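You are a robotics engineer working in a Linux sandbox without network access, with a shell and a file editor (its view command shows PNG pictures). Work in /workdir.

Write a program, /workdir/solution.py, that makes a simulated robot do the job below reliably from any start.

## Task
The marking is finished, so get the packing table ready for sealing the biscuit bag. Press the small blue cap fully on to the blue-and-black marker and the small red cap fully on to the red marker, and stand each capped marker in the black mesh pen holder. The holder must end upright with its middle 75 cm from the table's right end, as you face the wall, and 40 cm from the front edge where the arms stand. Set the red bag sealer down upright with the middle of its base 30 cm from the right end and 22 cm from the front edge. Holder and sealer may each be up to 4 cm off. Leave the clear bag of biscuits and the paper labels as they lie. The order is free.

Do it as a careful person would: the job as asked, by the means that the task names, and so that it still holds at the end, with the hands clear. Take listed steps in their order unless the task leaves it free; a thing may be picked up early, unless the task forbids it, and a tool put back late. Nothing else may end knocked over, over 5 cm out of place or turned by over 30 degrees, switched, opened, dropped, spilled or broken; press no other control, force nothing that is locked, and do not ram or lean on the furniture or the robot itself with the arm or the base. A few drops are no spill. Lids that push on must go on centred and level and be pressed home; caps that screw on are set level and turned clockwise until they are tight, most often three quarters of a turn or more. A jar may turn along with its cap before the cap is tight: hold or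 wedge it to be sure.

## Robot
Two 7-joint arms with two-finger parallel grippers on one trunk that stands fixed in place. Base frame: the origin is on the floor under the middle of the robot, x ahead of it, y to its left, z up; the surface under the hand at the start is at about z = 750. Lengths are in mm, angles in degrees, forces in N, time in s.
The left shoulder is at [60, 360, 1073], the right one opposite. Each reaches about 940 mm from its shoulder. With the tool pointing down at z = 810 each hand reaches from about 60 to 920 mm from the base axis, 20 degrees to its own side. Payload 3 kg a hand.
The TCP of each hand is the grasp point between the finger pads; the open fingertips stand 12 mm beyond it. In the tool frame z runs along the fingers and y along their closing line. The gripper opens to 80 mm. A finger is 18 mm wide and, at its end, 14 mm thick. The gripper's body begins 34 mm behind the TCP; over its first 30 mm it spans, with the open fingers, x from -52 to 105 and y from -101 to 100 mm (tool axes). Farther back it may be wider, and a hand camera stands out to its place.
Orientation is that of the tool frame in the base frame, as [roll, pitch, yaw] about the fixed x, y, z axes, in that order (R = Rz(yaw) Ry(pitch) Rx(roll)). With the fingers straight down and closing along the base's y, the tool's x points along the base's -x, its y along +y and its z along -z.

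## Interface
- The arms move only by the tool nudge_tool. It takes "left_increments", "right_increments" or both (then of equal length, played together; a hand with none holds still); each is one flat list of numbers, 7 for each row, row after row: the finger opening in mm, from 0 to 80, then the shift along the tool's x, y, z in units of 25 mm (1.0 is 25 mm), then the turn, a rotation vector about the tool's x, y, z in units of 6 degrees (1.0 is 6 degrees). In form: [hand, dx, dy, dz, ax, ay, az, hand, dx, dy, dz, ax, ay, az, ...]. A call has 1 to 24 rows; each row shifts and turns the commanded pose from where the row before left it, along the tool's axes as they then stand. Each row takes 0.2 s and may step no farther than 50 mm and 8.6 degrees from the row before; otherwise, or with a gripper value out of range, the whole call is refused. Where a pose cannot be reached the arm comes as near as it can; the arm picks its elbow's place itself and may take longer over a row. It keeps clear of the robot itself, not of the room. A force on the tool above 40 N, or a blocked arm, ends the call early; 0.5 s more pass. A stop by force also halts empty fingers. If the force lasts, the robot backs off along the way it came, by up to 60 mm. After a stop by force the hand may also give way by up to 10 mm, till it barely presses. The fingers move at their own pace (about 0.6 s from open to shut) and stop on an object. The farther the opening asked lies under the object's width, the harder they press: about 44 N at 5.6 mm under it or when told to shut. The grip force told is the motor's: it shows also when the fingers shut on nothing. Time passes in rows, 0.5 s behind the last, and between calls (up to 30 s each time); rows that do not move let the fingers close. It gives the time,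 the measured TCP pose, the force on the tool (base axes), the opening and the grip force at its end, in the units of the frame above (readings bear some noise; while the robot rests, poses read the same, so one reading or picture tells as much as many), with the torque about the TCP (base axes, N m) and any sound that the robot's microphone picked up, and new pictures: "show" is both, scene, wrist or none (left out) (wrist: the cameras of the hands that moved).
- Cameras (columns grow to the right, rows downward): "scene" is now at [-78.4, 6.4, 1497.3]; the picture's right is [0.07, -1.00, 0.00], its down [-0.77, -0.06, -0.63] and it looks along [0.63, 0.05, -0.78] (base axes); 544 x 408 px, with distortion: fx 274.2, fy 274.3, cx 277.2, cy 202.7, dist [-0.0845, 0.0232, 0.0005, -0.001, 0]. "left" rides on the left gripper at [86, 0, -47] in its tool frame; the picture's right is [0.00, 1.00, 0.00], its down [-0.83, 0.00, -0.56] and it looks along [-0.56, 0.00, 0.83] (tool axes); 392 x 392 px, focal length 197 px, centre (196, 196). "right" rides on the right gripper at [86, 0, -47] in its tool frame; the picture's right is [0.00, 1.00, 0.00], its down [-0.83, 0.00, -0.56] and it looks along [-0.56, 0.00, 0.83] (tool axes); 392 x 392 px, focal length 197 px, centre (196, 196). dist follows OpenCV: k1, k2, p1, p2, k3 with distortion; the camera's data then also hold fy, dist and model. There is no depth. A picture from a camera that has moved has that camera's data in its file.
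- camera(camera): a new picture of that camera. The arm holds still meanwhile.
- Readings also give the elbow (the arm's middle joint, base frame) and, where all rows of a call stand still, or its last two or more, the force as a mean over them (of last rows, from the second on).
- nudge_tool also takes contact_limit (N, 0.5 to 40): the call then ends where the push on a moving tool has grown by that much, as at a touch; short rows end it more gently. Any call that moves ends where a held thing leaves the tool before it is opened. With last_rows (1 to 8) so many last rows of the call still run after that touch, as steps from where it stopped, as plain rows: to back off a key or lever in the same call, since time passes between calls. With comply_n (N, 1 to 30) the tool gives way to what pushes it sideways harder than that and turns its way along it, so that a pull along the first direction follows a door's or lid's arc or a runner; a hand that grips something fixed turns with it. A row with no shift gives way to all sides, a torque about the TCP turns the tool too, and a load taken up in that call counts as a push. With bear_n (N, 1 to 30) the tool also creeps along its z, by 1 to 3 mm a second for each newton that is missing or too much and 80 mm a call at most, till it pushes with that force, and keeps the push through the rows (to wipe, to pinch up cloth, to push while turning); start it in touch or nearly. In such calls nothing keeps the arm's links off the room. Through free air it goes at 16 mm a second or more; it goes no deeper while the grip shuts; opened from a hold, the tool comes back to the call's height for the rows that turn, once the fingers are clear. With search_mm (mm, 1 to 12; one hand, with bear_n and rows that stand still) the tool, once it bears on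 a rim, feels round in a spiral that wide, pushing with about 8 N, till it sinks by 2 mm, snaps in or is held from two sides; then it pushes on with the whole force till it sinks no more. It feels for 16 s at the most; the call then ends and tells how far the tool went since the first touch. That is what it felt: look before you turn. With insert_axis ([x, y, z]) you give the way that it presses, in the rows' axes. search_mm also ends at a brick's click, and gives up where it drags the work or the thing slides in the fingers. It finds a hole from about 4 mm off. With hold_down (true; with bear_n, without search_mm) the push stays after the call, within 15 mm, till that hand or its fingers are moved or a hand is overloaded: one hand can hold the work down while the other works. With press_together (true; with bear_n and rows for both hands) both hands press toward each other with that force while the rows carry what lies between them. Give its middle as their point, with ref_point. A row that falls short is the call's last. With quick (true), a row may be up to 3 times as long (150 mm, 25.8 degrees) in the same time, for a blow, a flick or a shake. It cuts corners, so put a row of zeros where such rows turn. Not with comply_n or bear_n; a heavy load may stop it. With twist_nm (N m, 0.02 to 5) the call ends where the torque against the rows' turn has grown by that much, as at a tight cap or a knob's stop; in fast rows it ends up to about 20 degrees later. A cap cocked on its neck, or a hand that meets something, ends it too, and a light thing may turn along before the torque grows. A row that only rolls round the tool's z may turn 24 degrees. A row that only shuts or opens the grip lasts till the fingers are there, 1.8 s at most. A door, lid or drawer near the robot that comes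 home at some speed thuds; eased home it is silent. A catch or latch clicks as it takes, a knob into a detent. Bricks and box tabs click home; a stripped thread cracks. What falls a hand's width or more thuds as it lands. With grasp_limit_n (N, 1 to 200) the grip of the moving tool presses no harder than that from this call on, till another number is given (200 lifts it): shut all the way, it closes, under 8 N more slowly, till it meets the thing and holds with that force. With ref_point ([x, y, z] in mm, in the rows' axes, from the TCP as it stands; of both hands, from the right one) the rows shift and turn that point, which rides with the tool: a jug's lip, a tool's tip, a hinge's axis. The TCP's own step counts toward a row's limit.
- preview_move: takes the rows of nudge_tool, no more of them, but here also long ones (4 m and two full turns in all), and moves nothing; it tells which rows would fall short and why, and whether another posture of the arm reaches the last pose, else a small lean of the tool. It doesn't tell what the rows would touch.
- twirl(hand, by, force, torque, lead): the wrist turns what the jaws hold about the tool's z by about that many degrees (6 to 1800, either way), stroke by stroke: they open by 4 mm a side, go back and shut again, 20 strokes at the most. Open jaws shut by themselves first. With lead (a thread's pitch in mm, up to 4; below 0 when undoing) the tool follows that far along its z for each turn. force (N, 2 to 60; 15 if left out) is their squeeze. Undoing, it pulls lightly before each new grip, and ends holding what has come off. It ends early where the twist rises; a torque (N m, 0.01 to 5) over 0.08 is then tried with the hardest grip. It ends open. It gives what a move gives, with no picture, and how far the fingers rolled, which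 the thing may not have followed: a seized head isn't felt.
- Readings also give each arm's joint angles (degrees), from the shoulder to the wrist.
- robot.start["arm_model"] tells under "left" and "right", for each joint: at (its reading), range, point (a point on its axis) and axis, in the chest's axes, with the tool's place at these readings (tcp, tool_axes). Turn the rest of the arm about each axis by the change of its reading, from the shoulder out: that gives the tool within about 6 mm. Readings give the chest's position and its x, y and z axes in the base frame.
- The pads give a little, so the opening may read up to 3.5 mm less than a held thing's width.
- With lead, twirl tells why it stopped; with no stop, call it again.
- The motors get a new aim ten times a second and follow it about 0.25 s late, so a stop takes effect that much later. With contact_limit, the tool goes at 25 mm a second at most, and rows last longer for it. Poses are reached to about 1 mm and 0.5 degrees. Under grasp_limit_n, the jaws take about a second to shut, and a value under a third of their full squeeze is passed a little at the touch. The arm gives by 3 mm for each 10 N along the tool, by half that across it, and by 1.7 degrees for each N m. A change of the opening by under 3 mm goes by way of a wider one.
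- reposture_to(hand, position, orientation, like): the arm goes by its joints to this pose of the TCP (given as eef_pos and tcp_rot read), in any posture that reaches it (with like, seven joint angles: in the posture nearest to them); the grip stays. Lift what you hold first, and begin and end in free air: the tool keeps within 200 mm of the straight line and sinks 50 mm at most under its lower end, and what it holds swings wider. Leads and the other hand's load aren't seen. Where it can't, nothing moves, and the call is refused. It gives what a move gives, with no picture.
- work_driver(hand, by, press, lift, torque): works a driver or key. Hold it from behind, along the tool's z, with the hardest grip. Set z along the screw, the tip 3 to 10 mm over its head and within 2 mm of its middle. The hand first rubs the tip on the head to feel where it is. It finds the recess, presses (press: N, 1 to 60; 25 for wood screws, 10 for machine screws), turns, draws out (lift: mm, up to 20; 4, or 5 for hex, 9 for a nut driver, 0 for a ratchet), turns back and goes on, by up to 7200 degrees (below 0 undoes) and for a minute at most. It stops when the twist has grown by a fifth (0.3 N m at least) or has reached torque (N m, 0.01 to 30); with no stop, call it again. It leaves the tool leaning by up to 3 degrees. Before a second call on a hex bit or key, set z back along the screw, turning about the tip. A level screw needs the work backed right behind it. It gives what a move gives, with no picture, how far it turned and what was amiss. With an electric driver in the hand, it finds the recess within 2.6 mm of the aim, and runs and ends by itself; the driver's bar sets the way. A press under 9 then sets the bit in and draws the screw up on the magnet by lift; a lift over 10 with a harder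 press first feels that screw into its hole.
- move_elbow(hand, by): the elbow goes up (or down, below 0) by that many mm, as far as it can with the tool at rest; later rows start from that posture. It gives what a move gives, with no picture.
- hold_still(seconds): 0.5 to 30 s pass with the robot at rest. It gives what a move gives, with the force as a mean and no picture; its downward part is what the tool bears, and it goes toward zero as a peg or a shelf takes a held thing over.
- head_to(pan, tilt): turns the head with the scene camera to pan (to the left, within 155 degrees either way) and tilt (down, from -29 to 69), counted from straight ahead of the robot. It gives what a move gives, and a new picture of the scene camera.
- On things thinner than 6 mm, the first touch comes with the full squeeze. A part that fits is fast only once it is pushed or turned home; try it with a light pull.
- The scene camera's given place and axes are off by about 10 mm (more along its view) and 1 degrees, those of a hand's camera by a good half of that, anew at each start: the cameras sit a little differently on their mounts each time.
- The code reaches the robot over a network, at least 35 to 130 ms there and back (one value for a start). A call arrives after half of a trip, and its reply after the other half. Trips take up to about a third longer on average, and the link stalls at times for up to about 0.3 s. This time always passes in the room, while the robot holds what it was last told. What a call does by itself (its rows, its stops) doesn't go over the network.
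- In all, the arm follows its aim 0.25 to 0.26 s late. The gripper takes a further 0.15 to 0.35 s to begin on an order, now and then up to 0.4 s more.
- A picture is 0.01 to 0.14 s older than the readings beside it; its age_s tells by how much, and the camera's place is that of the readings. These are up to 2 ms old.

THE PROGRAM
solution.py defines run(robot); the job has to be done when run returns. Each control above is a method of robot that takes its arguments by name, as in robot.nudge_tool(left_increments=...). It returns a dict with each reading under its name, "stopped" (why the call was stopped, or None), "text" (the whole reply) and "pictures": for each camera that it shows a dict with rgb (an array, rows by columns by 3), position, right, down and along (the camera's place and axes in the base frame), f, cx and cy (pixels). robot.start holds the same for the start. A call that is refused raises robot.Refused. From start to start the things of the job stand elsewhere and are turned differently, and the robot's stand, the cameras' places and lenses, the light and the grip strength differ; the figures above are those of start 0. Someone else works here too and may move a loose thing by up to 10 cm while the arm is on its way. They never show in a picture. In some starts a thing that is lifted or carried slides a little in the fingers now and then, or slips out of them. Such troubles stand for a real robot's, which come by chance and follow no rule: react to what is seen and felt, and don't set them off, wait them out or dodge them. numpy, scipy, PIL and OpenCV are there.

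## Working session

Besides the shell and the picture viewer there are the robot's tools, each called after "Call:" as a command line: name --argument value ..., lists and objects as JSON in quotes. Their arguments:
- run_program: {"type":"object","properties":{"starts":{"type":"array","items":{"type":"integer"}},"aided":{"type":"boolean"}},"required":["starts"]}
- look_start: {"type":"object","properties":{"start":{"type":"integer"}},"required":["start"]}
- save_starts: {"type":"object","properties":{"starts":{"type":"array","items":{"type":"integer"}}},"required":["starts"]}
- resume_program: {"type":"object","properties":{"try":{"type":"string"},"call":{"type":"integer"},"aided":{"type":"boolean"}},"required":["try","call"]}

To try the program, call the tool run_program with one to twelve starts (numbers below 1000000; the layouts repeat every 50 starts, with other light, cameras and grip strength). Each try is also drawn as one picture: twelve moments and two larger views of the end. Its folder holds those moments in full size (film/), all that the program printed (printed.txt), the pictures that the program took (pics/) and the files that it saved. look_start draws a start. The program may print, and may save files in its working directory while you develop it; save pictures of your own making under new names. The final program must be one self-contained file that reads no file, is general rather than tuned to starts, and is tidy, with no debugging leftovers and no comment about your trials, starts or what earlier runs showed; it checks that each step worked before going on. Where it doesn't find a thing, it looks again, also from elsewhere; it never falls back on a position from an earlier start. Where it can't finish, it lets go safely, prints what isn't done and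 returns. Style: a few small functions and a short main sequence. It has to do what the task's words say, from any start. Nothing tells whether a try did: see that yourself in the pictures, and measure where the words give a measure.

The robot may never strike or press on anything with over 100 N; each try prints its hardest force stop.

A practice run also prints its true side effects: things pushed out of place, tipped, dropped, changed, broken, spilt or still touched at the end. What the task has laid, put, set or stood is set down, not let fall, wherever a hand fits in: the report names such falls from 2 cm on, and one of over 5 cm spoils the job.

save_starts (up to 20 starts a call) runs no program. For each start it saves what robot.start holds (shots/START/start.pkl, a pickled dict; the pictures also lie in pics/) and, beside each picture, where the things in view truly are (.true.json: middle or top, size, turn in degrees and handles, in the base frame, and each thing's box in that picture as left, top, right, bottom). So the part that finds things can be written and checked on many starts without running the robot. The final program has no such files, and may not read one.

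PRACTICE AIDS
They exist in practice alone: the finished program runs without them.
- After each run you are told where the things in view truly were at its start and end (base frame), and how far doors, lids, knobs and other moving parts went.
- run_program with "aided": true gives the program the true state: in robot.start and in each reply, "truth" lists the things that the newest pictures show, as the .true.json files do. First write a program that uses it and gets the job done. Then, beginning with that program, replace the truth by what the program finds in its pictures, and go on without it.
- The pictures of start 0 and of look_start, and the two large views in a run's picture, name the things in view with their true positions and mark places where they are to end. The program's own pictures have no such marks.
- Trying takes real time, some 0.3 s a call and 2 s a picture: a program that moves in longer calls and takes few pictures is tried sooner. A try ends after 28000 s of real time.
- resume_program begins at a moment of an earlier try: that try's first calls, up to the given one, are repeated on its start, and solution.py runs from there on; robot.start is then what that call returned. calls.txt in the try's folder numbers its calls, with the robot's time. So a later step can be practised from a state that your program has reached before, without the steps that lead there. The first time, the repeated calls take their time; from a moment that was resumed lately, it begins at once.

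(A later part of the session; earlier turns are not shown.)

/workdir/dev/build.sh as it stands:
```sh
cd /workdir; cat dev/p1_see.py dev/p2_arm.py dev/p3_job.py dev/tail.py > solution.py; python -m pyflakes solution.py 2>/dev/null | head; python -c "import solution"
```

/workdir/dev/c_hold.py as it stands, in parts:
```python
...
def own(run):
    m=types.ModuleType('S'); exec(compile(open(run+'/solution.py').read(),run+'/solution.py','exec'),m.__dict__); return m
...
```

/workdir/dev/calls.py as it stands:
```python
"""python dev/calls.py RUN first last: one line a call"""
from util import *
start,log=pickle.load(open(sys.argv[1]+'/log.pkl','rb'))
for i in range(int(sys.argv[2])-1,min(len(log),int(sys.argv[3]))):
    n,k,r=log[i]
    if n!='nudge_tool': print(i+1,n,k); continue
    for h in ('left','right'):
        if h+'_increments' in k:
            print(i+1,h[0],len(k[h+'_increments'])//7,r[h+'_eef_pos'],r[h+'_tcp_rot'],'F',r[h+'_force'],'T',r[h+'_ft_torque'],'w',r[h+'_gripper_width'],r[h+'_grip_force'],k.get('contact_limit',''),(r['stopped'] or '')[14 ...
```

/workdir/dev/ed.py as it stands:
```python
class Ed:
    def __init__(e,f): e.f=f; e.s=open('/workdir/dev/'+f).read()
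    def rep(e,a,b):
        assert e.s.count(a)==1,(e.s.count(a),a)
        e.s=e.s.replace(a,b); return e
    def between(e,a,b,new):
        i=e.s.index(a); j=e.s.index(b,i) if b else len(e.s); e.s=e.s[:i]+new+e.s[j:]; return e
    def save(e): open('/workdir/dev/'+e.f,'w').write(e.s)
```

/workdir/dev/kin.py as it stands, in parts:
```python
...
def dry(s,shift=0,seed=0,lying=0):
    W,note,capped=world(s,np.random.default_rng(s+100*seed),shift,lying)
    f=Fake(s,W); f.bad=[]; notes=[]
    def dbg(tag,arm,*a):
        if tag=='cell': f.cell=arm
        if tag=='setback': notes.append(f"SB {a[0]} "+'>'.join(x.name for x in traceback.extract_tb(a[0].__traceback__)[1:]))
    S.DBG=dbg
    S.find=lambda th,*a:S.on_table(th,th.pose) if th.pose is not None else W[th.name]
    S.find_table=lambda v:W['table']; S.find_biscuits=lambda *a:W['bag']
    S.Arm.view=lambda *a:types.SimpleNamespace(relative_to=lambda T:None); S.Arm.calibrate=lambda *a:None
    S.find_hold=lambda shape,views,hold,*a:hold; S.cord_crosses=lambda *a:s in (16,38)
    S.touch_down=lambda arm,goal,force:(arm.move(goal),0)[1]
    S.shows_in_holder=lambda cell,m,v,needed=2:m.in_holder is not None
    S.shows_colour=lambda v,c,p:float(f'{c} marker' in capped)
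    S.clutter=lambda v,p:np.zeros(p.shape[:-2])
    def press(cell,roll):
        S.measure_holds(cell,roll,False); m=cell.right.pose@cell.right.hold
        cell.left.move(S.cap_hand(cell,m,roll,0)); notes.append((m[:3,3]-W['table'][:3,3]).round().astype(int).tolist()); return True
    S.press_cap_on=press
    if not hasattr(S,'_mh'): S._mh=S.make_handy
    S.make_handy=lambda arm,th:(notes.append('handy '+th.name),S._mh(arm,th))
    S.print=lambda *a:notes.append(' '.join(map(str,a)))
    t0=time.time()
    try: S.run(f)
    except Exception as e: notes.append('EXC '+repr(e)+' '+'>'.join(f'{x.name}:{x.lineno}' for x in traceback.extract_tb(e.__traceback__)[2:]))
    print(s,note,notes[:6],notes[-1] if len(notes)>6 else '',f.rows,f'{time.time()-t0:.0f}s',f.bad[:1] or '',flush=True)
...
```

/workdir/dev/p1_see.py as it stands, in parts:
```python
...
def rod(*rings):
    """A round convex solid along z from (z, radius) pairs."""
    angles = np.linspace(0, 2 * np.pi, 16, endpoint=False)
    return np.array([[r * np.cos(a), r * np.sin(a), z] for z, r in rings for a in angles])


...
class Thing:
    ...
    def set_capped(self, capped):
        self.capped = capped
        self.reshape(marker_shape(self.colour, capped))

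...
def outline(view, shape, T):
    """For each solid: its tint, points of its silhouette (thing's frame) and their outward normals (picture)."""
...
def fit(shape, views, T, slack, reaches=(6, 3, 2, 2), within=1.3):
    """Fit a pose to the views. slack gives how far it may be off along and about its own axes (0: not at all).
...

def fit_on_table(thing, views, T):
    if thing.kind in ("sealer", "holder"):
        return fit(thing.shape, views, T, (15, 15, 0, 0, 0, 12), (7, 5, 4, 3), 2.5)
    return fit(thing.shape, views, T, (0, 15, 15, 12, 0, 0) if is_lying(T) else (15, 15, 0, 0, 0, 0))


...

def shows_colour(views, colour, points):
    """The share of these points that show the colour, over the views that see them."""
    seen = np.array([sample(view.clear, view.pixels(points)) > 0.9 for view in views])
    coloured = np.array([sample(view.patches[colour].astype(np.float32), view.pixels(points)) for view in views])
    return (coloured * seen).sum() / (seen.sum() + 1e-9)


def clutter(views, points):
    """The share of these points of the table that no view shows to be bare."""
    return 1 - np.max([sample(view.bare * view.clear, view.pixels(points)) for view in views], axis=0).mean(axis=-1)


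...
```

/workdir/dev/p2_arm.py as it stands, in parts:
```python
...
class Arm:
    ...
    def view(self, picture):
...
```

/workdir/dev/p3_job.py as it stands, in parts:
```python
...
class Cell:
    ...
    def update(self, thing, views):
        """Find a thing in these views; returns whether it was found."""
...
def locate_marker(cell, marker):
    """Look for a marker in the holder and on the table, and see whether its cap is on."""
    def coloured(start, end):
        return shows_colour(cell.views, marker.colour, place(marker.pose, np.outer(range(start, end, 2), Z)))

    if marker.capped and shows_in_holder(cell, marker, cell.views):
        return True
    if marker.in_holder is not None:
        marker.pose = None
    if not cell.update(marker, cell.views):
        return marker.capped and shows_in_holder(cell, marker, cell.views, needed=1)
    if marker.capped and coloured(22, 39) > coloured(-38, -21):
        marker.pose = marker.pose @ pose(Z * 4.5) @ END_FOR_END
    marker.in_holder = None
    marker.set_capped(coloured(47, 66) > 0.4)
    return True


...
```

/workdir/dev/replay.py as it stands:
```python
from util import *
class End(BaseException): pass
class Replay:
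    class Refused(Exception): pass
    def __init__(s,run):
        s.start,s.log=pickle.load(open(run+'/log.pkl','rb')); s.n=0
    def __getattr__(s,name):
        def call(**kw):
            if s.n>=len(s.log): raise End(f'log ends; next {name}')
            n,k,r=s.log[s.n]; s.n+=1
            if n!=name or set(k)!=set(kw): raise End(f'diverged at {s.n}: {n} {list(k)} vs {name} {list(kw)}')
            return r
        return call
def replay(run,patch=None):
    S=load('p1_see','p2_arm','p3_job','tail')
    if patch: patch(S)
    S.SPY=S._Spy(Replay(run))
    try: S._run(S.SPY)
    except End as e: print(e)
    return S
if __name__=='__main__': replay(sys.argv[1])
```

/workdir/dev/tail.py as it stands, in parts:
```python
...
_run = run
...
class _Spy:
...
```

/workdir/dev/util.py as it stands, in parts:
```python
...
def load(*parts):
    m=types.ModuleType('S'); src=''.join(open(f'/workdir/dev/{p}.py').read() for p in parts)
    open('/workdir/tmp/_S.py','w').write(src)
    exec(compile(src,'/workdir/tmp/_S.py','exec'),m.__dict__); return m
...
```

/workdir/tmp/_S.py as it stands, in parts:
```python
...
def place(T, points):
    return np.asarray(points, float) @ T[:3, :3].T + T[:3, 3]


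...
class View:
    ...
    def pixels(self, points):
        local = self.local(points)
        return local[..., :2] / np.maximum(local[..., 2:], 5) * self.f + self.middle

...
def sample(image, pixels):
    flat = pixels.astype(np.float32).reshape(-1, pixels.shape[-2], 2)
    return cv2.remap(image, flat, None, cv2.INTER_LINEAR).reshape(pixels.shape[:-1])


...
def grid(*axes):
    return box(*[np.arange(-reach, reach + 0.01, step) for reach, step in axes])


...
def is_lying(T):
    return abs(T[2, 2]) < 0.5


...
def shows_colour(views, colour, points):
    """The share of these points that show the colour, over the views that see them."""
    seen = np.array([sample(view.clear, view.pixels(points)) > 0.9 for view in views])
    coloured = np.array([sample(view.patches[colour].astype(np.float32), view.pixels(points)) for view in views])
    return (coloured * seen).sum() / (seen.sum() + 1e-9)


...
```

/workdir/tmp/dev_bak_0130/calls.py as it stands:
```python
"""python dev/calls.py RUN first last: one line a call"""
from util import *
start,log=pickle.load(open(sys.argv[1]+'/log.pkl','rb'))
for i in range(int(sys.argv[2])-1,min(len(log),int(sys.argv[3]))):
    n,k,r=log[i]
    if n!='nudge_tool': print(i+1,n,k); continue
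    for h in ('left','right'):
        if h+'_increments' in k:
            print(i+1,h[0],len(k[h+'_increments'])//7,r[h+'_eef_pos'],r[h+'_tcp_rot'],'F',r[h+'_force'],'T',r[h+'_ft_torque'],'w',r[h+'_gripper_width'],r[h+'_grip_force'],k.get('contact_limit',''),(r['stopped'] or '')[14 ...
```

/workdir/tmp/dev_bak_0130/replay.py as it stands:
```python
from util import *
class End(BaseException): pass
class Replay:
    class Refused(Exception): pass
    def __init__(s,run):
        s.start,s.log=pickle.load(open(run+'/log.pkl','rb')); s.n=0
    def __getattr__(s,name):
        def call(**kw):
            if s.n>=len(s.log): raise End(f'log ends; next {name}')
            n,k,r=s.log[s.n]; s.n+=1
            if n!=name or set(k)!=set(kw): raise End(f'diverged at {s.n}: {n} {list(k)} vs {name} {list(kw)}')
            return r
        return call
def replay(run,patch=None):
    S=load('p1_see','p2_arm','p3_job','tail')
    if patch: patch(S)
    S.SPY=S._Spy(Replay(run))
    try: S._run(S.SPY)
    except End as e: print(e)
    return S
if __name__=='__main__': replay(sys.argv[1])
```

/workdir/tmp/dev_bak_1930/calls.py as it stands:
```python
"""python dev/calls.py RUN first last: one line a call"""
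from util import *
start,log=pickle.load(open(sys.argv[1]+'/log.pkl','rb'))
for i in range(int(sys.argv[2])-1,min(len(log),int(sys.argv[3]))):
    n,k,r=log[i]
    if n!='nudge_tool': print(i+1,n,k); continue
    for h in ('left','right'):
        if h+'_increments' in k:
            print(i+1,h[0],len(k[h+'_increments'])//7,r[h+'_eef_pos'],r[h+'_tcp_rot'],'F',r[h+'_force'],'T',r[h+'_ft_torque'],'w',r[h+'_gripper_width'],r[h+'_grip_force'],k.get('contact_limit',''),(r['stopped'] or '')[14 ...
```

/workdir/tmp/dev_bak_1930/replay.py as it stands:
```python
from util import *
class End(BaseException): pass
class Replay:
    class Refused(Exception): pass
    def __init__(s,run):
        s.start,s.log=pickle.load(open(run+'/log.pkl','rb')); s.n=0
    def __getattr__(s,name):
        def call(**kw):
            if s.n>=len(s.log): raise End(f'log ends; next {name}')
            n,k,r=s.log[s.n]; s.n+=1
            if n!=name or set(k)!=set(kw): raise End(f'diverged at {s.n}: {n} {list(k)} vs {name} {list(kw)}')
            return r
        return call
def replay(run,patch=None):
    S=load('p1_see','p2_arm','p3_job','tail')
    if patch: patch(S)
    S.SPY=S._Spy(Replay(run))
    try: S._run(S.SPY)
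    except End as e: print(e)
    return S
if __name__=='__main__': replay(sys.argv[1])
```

View /workdir/tmp/f.png

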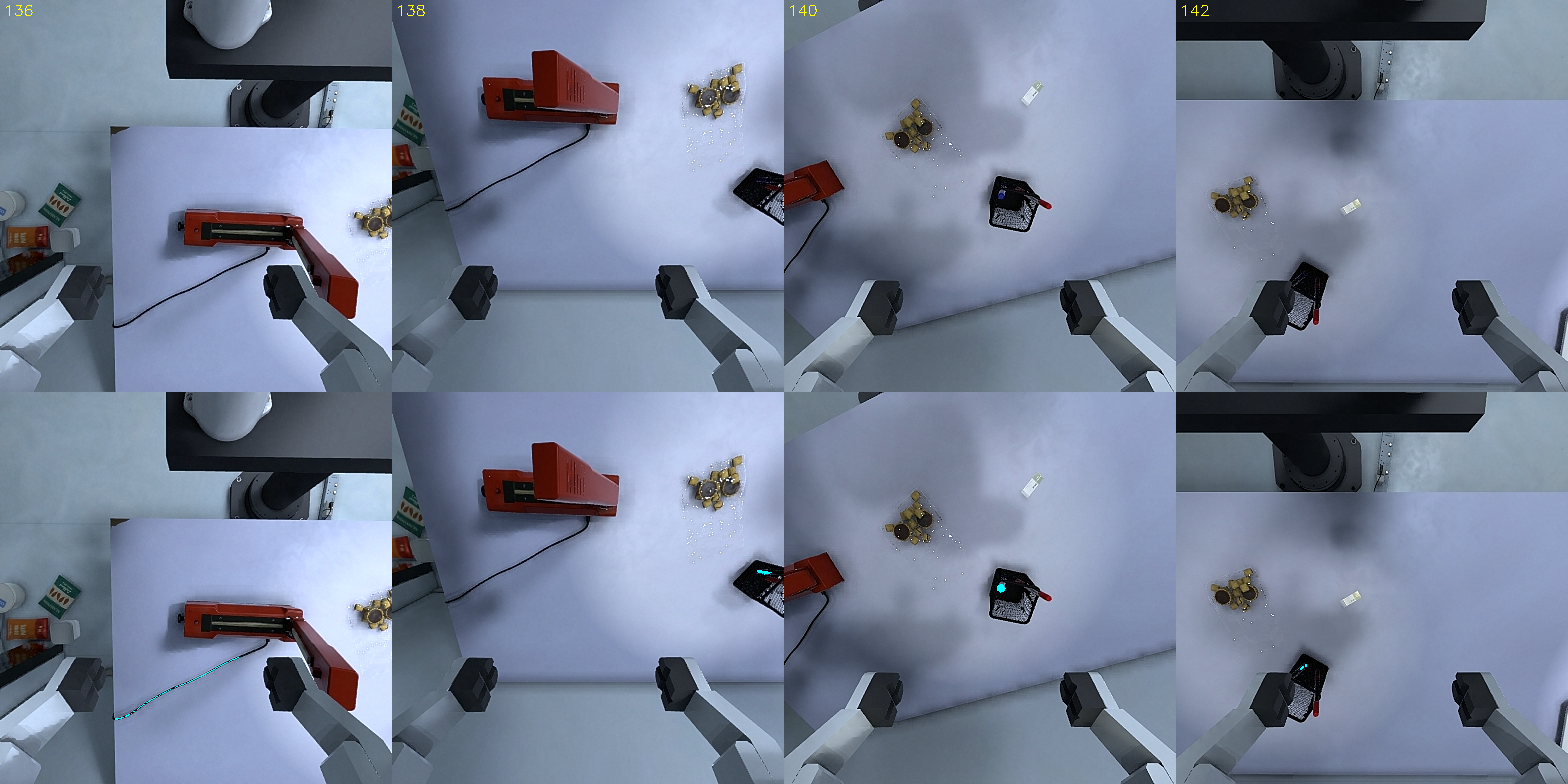

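```bash
cd /workdir/dev; export OMP_NUM_THREADS=1 OPENBLAS_NUM_THREADS=1; for a in "1100 120 127" "5512 116 123" "8822 132 140" "3306 120 131" "4409 126 136"; do set -- $a; echo == $1; python calls.py ../runs/032_start$1 $2 $3 | cut -c1-150; done
```

```text
== 1100
120 r 4 [777.8, -264.7, 1005.4] [179.9, -0.1, -88.2] F [-0.8, -0.1, -0.3] T [0.03, 0.01, 0.0] w 72.0 0.0 3 
121 r 5 [778.1, -264.9, 1005.9] [-179.7, 0.1, -88.1] F [1.1, 0.4, -0.4] T [-0.08, -0.02, 0.06] w 36.9 21.7  
122 r 3 [777.9, -265.7, 1026.9] [-179.7, -0.1, -88.1] F [-0.1, -1.1, -9.6] T [-0.2, 0.03, -0.01] w 36.9 22.1  
123 r 7 [620.0, -297.1, 1029.0] [-180.0, 0.2, -88.1] F [0.2, -1.1, -9.0] T [-0.07, 0.0, 0.03] w 36.9 22.2 5 
124 r 24 [619.9, -297.5, 1026.5] [179.9, 0.5, -88.0] F [-0.6, -0.6, -3.7] T [0.09, 0.01, 0.09] w 36.9 22.6 6  6 (right hand): the force on the tool ch
125 r 5 [619.8, -297.5, 1026.5] [-180.0, 0.5, -88.0] F [0.6, 0.1, 0.2] T [0.01, 0.02, 0.01] w 66.9 0.1  
126 r 4 [619.8, -296.5, 1094.7] [-180.0, 0.5, -88.0] F [-0.5, 0.2, -0.7] T [0.04, 0.02, 0.03] w 66.9 0.0  
127 camera {'camera': 'right'}
== 5512
116 r 18 [762.6, -359.0, 1005.2] [-179.9, 0.0, -179.0] F [-0.2, 0.0, 0.8] T [0.02, 0.02, 0.01] w 72.3 0.0 3 
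117 r 5 [762.7, -359.3, 1005.2] [180.0, 0.0, -179.0] F [-0.3, -1.4, -1.0] T [0.04, 0.01, 0.03] w 37.1 26.8  
118 r 3 [763.1, -359.5, 1027.8] [-179.9, 0.5, -179.0] F [-0.7, -0.4, -9.3] T [0.0, -0.29, 0.06] w 37.1 27.1  
119 r 5 [650.1, -314.6, 1027.1] [180.0, -0.6, -179.0] F [-0.4, -0.5, -9.1] T [-0.07, -0.08, 0.0] w 37.1 27.5 5 
120 r 24 [650.1, -315.6, 1021.5] [179.9, -0.9, -179.1] F [0.1, 0.1, -7.6] T [-0.08, -0.15, -0.03] w 37.1 27.0 6  8 (right hand): the force on the tool
121 r 5 [650.1, -315.8, 1021.2] [-180.0, -0.9, -179.1] F [-0.2, -0.4, -0.4] T [-0.07, 0.03, -0.01] w 67.1 0.0  
122 r 4 [648.1, -316.1, 1091.1] [179.9, -0.3, -179.1] F [0.9, -0.8, 0.0] T [-0.02, 0.02, -0.02] w 67.1 0.1  
123 camera {'camera': 'right'}
== 8822
132 r 18 [748.7, -196.6, 1005.4] [-179.9, -0.1, 134.9] F [0.3, -0.7, 0.2] T [-0.01, 0.0, -0.03] w 72.1 0.1 3 
133 r 4 [745.7, -195.4, 1005.9] [-179.9, -0.1, 134.9] F [0.7, -0.1, -0.3] T [0.01, -0.02, -0.01] w 72.1 0.0 3 
134 r 5 [745.7, -195.5, 1006.5] [179.9, 0.1, 134.5] F [1.2, 1.2, 0.5] T [-0.02, 0.01, -0.02] w 36.8 21.9  
135 r 3 [746.5, -196.5, 1028.0] [-179.9, -0.4, 134.4] F [-0.3, -1.1, -9.4] T [0.1, 0.24, -0.06] w 36.8 21.9  
136 r 9 [546.9, -293.5, 1027.6] [179.8, 0.3, 134.5] F [-0.1, 0.5, -8.1] T [0.03, 0.07, 0.02] w 36.8 22.2 5 
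137 r 24 [547.6, -293.4, 1023.8] [179.5, 0.5, 134.5] F [-0.3, 0.9, -8.3] T [0.01, 0.05, -0.06] w 36.8 22.4 6  5 (right hand): the force on the tool ch
138 r 5 [547.4, -293.6, 1023.8] [179.6, 0.5, 134.5] F [0.1, 0.6, 0.3] T [0.05, -0.02, 0.02] w 66.8 0.0  
139 r 4 [546.8, -295.9, 1094.2] [179.5, 0.5, 134.5] F [0.0, 0.0, 0.0] T [0.01, -0.01, -0.01] w 66.8 0.0  
140 camera {'camera': 'right'}
== 3306
120 r 20 [695.0, -242.4, 1076.3] [179.8, 0.1, 150.7] F [-0.1, -0.1, 0.3] T [0.0, 0.02, 0.01] w 72.0 0.1  
121 camera {'camera': 'right'}
122 r 2 [694.4, -241.8, 1033.6] [179.8, 0.0, 149.8] F [0.3, 0.0, -0.9] T [0.0, 0.02, 0.03] w 72.0 0.0  
123 r 18 [693.6, -241.9, 1004.7] [-179.7, -0.1, 149.5] F [0.1, 0.9, -0.1] T [0.02, 0.01, 0.0] w 72.0 0.0 3 
124 r 5 [693.7, -241.5, 1004.7] [-179.6, -0.1, 149.5] F [0.4, 0.4, 0.8] T [0.02, -0.01, 0.01] w 36.9 44.2  
125 r 3 [693.8, -242.2, 1025.5] [-179.5, -0.5, 149.5] F [-0.3, -0.2, -10.2] T [0.19, 0.31, 0.04] w 36.9 44.2  
126 r 9 [658.1, -254.8, 1026.5] [-179.7, 0.3, 149.4] F [0.5, -0.1, -0.6] T [0.0, 0.04, -0.01] w 39.9 0.0 5  2 (right hand): the force on the tool chan
127 l 9 [520.2, 329.1, 1198.9] [179.8, 0.0, -179.9] F [0.0, -0.6, 0.3] T [0.01, 0.03, 0.03] w 25.8 0.0  
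128 reposture_to {'hand': 'left', 'position': [520.0, 330.0, 1200.0], 'orientation': [180, 0, 180], 'like': [4.94, -4.39, 1.96, 116.65, 0.16, 67.73, 6
129 r 24 [657.8, -253.8, 1026.9] [-179.5, 0.4, 149.4] F [0.6, -1.7, 0.8] T [-0.11, -0.03, -0.05] w 36.4 44.2 6  3 (right hand): the force on the tool 
130 r 5 [657.6, -253.3, 1026.8] [-179.9, 0.1, 149.4] F [0.0, -0.3, 0.1] T [0.0, -0.01, -0.01] w 66.7 0.0  
131 r 4 [657.9, -251.9, 1097.2] [-179.9, 0.1, 149.4] F [0.1, -0.5, -0.6] T [-0.01, 0.01, 0.0] w 66.7 0.1  
== 4409
126 r 2 [693.7, -340.0, 1032.9] [179.7, -0.1, 159.6] F [0.6, -0.2, -0.5] T [-0.03, -0.02, 0.0] w 71.6 0.0  
127 r 18 [695.5, -340.6, 1006.4] [-179.9, 0.1, 159.6] F [0.0, -0.3, -0.1] T [0.0, 0.01, 0.0] w 71.6 0.0 3 
128 r 4 [694.5, -340.9, 1004.1] [-179.9, 0.1, 159.6] F [-0.1, 0.0, -0.1] T [-0.01, -0.02, -0.02] w 71.6 0.1 3 
129 r 5 [694.7, -340.2, 1004.5] [-179.8, 0.1, 159.6] F [0.2, 0.6, 0.7] T [0.02, -0.01, -0.01] w 36.9 40.8  
130 r 3 [695.2, -341.1, 1025.4] [-179.9, 0.3, 159.7] F [-0.3, -0.1, -10.1] T [-0.14, -0.37, -0.01] w 36.9 40.4  
131 r 4 [659.9, -337.5, 1027.6] [179.8, 0.1, 159.7] F [0.2, -0.1, 0.2] T [0.02, -0.01, 0.02] w 40.1 0.2 5  2 (right hand): the force on the tool chang
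132 l 9 [520.8, 330.0, 1199.3] [-179.9, 0.1, -179.8] F [-0.7, 0.5, -0.4] T [-0.03, 0.01, -0.01] w 25.8 0.1  
133 reposture_to {'hand': 'left', 'position': [520.0, 330.0, 1200.0], 'orientation': [180, 0, 180], 'like': [13.05, 3.0, 5.47, 103.81, -0.3, 73.21, 18
134 r 24 [660.3, -336.4, 1027.2] [180.0, 0.0, 159.7] F [1.0, 1.1, 1.5] T [-0.07, 0.0, 0.03] w 36.6 41.4 6  3 (right hand): the force on the tool chang
135 r 5 [660.7, -337.4, 1027.2] [180.0, 0.0, 159.7] F [-0.4, 0.3, 0.1] T [0.02, -0.01, 0.02] w 66.8 0.1  
136 r 4 [660.3, -335.9, 1097.4] [-179.9, 0.0, 159.7] F [0.2, 0.8, -0.6] T [-0.05, 0.0, 0.01] w 66.8 0.0  
```

```bash
cd /workdir/dev; export OMP_NUM_THREADS=1 OPENBLAS_NUM_THREADS=1; cat > c_colour.py <<'E'
"""colour pattern of accepted finds, and holder votes: python c_colour.py out.pkl k n 'glob'..."""
from c_hold import *
out=[]
def go(run):
    S=own(run); fi=S.find; sh=S.shows_in_holder
    def find(thing,views,*a):
        T=fi(thing,views,*a)
        if thing.small and T is not None:
            def col(a,b,vs=views): return float(S.shows_colour(vs,thing.colour,S.place(T,np.outer(range(a,b,2),S.Z))))
            d=dict(run=run[8:],n=len(S.SPY.log),name=thing.name,views=len(views),at=T[:3,3].round(),lying=S.is_lying(T),capped=thing.capped,fit=getattr(thing,'dbg',None))
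            if thing.kind=='marker': d.update(a=col(-62,-43),a2=col(-62,-21),b=col(-12,15),each=[(round(col(-62,-43,[v]),2),round(col(-12,15,[v]),2)) for v in views])
            else: d.update(a=col(-9,10),each=[round(col(-9,10,[v]),2) for v in views])
            out.append(d)
        return T
    def shows(cell,marker,views,needed=2):
        holder=cell.things['holder']
        if holder.pose is not None:
            pts=S.grid((60,3),(60,3),(15,3))+S.Z*118
            each=np.array([S.sample(v.patches[marker.colour]*v.clear,v.pixels(S.place(holder.pose,pts))) for v in views])
            out.append(dict(run=run[8:],n=len(S.SPY.log),name='votes '+marker.name,views=len(views),a=float(each.sum(0).max()),each=each.max(1).round(1)))
        return sh(cell,marker,views,needed)
    S.find=find; S.shows_in_holder=shows; S.print=lambda *a:None
    S.SPY=S._Spy(Replay(run))
    try: S._run(S.SPY)
    except End as e: print(run,e)
    except Exception as e: print(run,repr(e))
runs=[r for g in sys.argv[4:] for r in sorted(glob.glob(g))]
for run in runs[int(sys.argv[2])::int(sys.argv[3])]:
    go(run); pickle.dump(out,open(sys.argv[1],'wb'))
E
for k in 0 1; do nohup python c_colour.py ../tmp/col$k.pkl $k 2 '../runs/032_*' '../runs/031_*' '../runs/030_*' '../runs/029_*' '../runs/028_*' > ../tmp/col$k.txt 2>&1 & done; wait; cat ../tmp/col0.txt ../tmp/col1.txt
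```

```text
Still running in the background as job /tmp/bash_jobs.1000/f271c46b6cdc (pid 6795).
```

```bash
cd /workdir/dev; cat ../tmp/col0.txt ../tmp/col1.txt; python - <<'E'
import pickle,numpy as np
D=pickle.load(open('../tmp/col0.pkl','rb'))+pickle.load(open('../tmp/col1.pkl','rb'))
for name in ('blue marker','red marker'):
    L=sorted([d for d in D if d['name']==name],key=lambda d:d['a']-d['b']); print(name,len(L))
    for d in L[:(19 if 'blue' in name else 6)]: print('  ',d['run'][4:],d['n'],d['at'],round(d['a'],2),round(d['a2'],2),round(d['b'],2),d['each'])
for name in ('blue cap','red cap'):
    L=sorted([d for d in D if d['name']==name],key=lambda d:d['a']); print(name,len(L))
    for d in L[:4]: print('  ',d['run'][4:],d['n'],round(d['a'],2),d['each'])
for name in ('votes blue marker','votes red marker'):
    L=sorted([d for d in D if d['name']==name and '9925' not in d['run']],key=lambda d:d['a']); print(name,len(L),[sum(d['a']<1.3 and d['views']==v for d in L) for v in (2,4)])
    for d in L[:7]: print('  ',d['run'][4:],d['n'],round(d['a'],2),d['each'])
E
```

```text
blue marker 118
   start9925 271 [ 678. -455.  755.] 0.08 0.06 0.21 [(0.25, 0.64), (0.0, 0.0), (0.0, 0.0), (0.0, 0.0)]
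   start9925 248 [ 677. -453.  755.] 0.13 0.18 0.23 [(0.38, 0.69), (0.0, 0.0), (0.0, 0.0), (0.0, 0.0)]
   start9925 205 [ 677. -458.  755.] 0.08 0.13 0.17 [(0.24, 0.52), (0.0, 0.0), (0.0, 0.0), (0.0, 0.0)]
   start9925 184 [ 678. -457.  755.] 0.11 0.11 0.16 [(0.21, 0.48), (0.1, 0.0), (0.0, 0.0), (0.0, 0.0)]
   start9925 165 [ 675. -453.  755.] 0.0 0.0 0.0 [(0.0, 0.0)]
   start9925 187 [ 677. -461.  755.] 0.0 0.0 0.0 [(0.0, 0.0)]
   start9925 208 [ 677. -462.  755.] 0.0 0.0 0.0 [(0.0, 0.0)]
   start9925 229 [ 677. -461.  755.] 0.0 0.0 0.0 [(0.0, 0.0)]
   start9925 251 [ 676. -450.  755.] 0.0 0.0 0.0 [(0.0, 0.0)]
   start9925 162 [ 678. -455.  755.] 0.12 0.09 0.1 [(0.35, 0.31), (0.0, 0.0), (0.0, 0.0), (0.0, 0.0)]
   start9925 226 [ 677. -456.  755.] 0.14 0.17 0.13 [(0.4, 0.39), (0.04, 0.0), (0.0, 0.0), (0.0, 0.0)]
   start9925 142 [ 674. -450.  755.] 0.21 0.16 0.06 [(0.64, 0.17), (0.0, 0.0), (0.0, 0.0), (0.0, 0.0)]
   start89 8 [453.  78. 755.] 0.67 0.67 0.0 [(0.0, 0.0), (0.0, 0.0), (1.0, 0.0), (1.0, 0.0)]
   start64 8 [402. 129. 755.] 0.99 0.99 0.0 [(0.0, 0.0), (0.0, 0.0), (0.99, 0.0), (0.99, 0.0)]
   start82 8 [356. 128. 755.] 0.99 1.0 0.0 [(0.0, 0.0), (0.0, 0.0), (1.0, 0.0), (0.98, 0.0)]
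   start84 8 [357.  80. 755.] 0.99 1.0 0.0 [(0.0, 0.0), (0.98, 0.0), (1.0, 0.0), (1.0, 0.0)]
   start86 8 [456.  80. 755.] 1.0 1.0 0.0 [(0.0, 0.0), (1.0, 0.0), (0.99, 0.0), (1.0, 0.0)]
   start79 8 [452. 130. 755.] 1.0 1.0 0.0 [(0.0, 0.0), (0.94, 0.0), (1.0, 0.0), (1.0, 0.0)]
   start10028 24 [454. 131. 755.] 1.0 1.0 0.0 [(1.0, 0.0)]
red marker 106
   start52 94 [ 578. -190.  755.] 0.0 0.0 0.0 [(0.0, 0.0), (0.0, 0.0), (0.0, 0.0), (0.0, 0.0)]
   start89 8 [ 585. -250.  755.] 0.68 0.66 0.0 [(0.99, 0.0), (1.0, 0.0), (0.04, 0.0), (0.0, 0.0)]
   start62 8 [ 583. -198.  755.] 0.69 0.72 0.0 [(1.0, 0.0), (1.0, 0.0), (0.06, 0.0), (0.0, 0.0)]
   start61 8 [ 538. -198.  755.] 0.74 0.77 0.0 [(1.0, 0.0), (1.0, 0.0), (0.21, 0.0), (0.0, 0.0)]
   start5512 8 [ 583. -200.  755.] 0.87 0.91 0.0 [(1.0, 0.0), (1.0, 0.0), (0.62, 0.0), (0.0, 0.0)]
   start77 8 [ 485. -148.  755.] 0.93 0.97 0.01 [(1.0, 0.0), (1.0, 0.0), (0.8, 0.0), (0.0, 0.05)]
blue cap 110
   start9925 205 0.16 [0.47, 0.0, 0.0, 0.0]
   start9925 142 0.17 [0.34, 0.0, 0.0, 0.0]
   start9925 248 0.18 [0.53, 0.0, 0.0, 0.0]
   start9925 271 0.19 [0.56, 0.0, 0.0, 0.0]
red cap 105
   start79 8 0.49 [0.22, 0.16, 1.0, 1.0]
   start77 8 0.53 [0.3, 0.36, 0.65, 0.8]
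   start7719 8 0.64 [0.58, 0.0, 1.0, 1.0]
   start81 8 0.64 [0.12, 0.46, 1.0, 1.0]
votes blue marker 114 [1, 24]
   start4409 146 1.0 [0. 0. 1. 0.]
   start4409 146 1.0 [0. 0. 1. 0.]
   start4409 168 1.0 [0. 0. 1. 0.]
   start4409 168 1.0 [0. 0. 1. 0.]
   start82 71 1.0 [1. 1.]
   start84 141 1.0 [0. 0. 1. 0.]
   start84 141 1.0 [0. 0. 1. 0.]
votes red marker 104 [2, 6]
   start60 151 1.0 [0. 0. 1. 0.]
   start60 151 1.0 [0. 0. 1. 0.]
   start64 140 1.0 [0. 0. 1. 0.]
   start64 140 1.0 [0. 0. 1. 0.]
   start66 167 1.0 [0. 0. 1. 0.]
   start66 167 1.0 [0. 0. 1. 0.]
   start56 119 1.0 [1. 1.]
```

```bash
cd /workdir/dev; export OMP_NUM_THREADS=1 OPENBLAS_NUM_THREADS=1; ls -d ../runs/02[1567]_*; sed -i 's/a2=col(-62,-21)/a2=col(47,66)/' c_colour.py; for k in 0 1; do timeout 560 python c_colour.py ../tmp/colf$k.pkl $k 2 '../runs/027_*' '../runs/026_*' '../runs/025_*' '../runs/021_start2[34]' > ../tmp/col$k.txt 2>&1 & done; wait; cat ../tmp/col0.txt ../tmp/col1.txt; python - <<'E'
import pickle,numpy as np
D=pickle.load(open('../tmp/colf0.pkl','rb'))+pickle.load(open('../tmp/colf1.pkl','rb'))
L=sorted([d for d in D if d['name'] in('blue marker','red marker')],key=lambda d:d['a']-d['b']); print(len(L))
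for d in L[:5]+[d for d in L[5:] if d['capped']]: print('  ',d['run'],d['n'],d['name'],d['capped'],d['at'],round(d['a'],2),round(d['a2'],2),round(d['b'],2),d['views'])
L=sorted([d for d in D if d['name'] in('blue cap','red cap')],key=lambda d:d['a']); print(len(L))
for d in L[:8]: print('  ',d['run'],d['n'],d['name'],d['lying'],round(d['a'],2),d['each'])
D=pickle.load(open('../tmp/col0.pkl','rb'))+pickle.load(open('../tmp/col1.pkl','rb'))
L=sorted([d for d in D if d['name']=='blue cap' and '9925' not in d['run']],key=lambda d:d['a'])
for d in L[:4]: print('  ',d['run'],d['n'],d['name'],d['lying'],round(d['a'],2),d['each'])
E
```

```text
../runs/021_start23
../runs/021_start24
../runs/021_start25
../runs/021_start26
../runs/025_start2
../runs/025_start3
../runs/025_start7
../runs/026_start5
../runs/026_start7
../runs/027_start10
../runs/027_start11
../runs/027_start9
../runs/027_start10 diverged at 11: camera ['camera'] vs nudge_tool ['left_increments']
../runs/027_start9 diverged at 11: camera ['camera'] vs nudge_tool ['left_increments']
../runs/021_start23 TypeError('shows_in_holder() takes 3 positional arguments but 4 were given')
55
   025_start2 151 red marker False [ 587. -252.  755.] 0.61 0.0 0.0 4
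   025_start2 128 red marker False [ 587. -224.  755.] 0.66 0.0 0.0 4
   026_start5 107 red marker False [ 535. -148.  755.] 0.68 0.0 0.0 4
   025_start2 8 red marker False [ 587. -197.  755.] 0.71 0.0 0.0 4
   025_start2 60 red marker False [ 587. -197.  755.] 0.71 0.0 0.0 4
   026_start7 401 red marker True [ 550. -111.  755.] 0.95 1.0 0.0 4
   025_start3 127 red marker True [645. 112. 755.] 0.99 0.97 0.0 4
   026_start7 405 red marker True [ 555. -110.  755.] 1.0 1.0 0.0 1
   025_start3 130 red marker True [650. 108. 755.] 1.0 1.0 0.0 1
51
   026_start5 213 red cap True 0.5 [0.0, 0.03, 1.0, 0.97]
   026_start5 8 red cap False 0.54 [0.0, 0.22, 1.0, 0.93]
   025_start2 8 red cap False 0.64 [0.0, 0.01, 1.0, 0.91]
   025_start2 151 red cap False 0.65 [0.0, 0.03, 1.0, 0.92]
   025_start2 128 red cap False 0.65 [0.0, 0.01, 0.99, 0.96]
   025_start2 60 red cap False 0.67 [0.0, 0.0, 1.0, 1.0]
   025_start2 8 blue cap False 0.73 [0.0, 0.25, 0.95, 0.98]
   026_start7 8 red cap False 0.74 [0.5, 0.93, 0.78, 0.0]
   029_start62 8 blue cap False 0.67 [0.0, 0.0, 1.0, 1.0]
   031_start89 8 blue cap False 0.69 [0.0, 0.46, 0.72, 0.91]
   031_start81 8 blue cap False 0.8 [0.0, 0.4, 0.99, 1.0]
   028_start50 8 blue cap False 0.82 [0.0, 0.0, 0.96, 0.67]
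```

```bash
cd /workdir/dev; export OMP_NUM_THREADS=1 OPENBLAS_NUM_THREADS=1; python - <<'E'
from ed import Ed
e=Ed('p1_see.py')
e.between('def shows_colour(','def clutter(','')
e.between('def fit_on_table(','def find(thing','''def coloured(rod, views, T, start, end):
    """The share of this stretch of a rod's axis that shows the rod's colour, over the views that see it."""
    points = place(T, np.outer(range(start, end, 2), Z))
    seen = np.array([sample(view.clear, view.pixels(points)) > 0.9 for view in views])
    shown = np.array([sample(view.patches[rod.colour].astype(np.float32), view.pixels(points)) for view in views])
    return (shown * seen).sum() / (seen.sum() + 1e-9)


def fit_on_table(thing, views, T):
    """Fit a thing that rests on the table. A rod must also show its colour, as a piece of cord has a like outline."""
    if not thing.small:
        return fit(thing.shape, views, T, (15, 15, 0, 0, 0, 12), (7, 5, 4, 3), 2.5)
    T, share, count = fit(thing.shape, views, T, (0, 15, 15, 12, 0, 0) if is_lying(T) else (15, 15, 0, 0, 0, 0))
    rear, middle, front = (coloured(thing, views, T, *stretch) for stretch in ((-62, -43), (-9, 10), (47, 66)))
    colour = middle if thing.kind == "cap" else max(rear, front) - middle
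    return (T, share, count) if colour > 0.3 else (T, 0.0, 0)


'''.replace("def coloured(rod, views","def coloured(thing, views").replace("view.patches[rod.colour]","view.patches[thing.colour]"))
e.save()
e=Ed('p3_job.py')
e.rep('''    def coloured(start, end):
        return shows_colour(cell.views, marker.colour, place(marker.pose, np.outer(range(start, end, 2), Z)))

''','''    def colour_at(start, end):
        return coloured(marker, cell.views, marker.pose, start, end)

''')
e.rep("coloured(22, 39) > coloured(-38, -21)","colour_at(22, 39) > colour_at(-38, -21)")
e.rep("marker.set_capped(coloured(47, 66) > 0.4)","marker.set_capped(colour_at(47, 66) > 0.4)")
e.save()
e=Ed('kin.py'); e.rep("S.shows_colour=lambda v,c,p:float(f'{c} marker' in capped)","S.coloured=lambda t,*a:float(t.name in capped)").save()
E
grep -n "shows_colour" p*.py; sh build.sh; (python replay.py ../runs/032_start9925; python replay.py ../runs/032_start6616) > ../tmp/a.txt 2>&1 & (python replay.py ../runs/028_start52; python replay.py ../runs/031_start89; python replay.py ../runs/030_start79) > ../tmp/b.txt 2>&1; wait; cat ../tmp/a.txt ../tmp/b.txt
```

```text
The table is ready.
35 SETBACK the blue marker was missed do>do>cap_marker>fetch>pick
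The table is ready.
82 SETBACK the red marker was missed do>do>cap_marker>fetch>pick
diverged at 97: camera ['camera'] vs nudge_tool ['right_increments']
The table is ready.
57 miss (0, 0) 19.6 F [ 1.1  0.3 -0.4]
61 miss (0, 2) 22.3 F [ 1.  -0.8 -0.5]
The table is ready.
```

```bash
cd /workdir; python -c "
import random; random.seed(5); L=[l for l in range(40)]; random.shuffle(L); print([random.randrange(200,19999)*50+l for l in L])"
```

```text
[282773, 483974, 523854, 335869, 893488, 345520, 307634, 332581, 637871, 499509, 45314, 601785, 689787, 281928, 248702, 442225, 116705, 553708, 503713, 998106, 970300, 15526, 986468, 563630, 118167, 517812, 592207, 511477, 797686, 527361, 312732, 798410, 784203, 298565, 103379, 429701, 47483, 595972, 672366, 39639]
```

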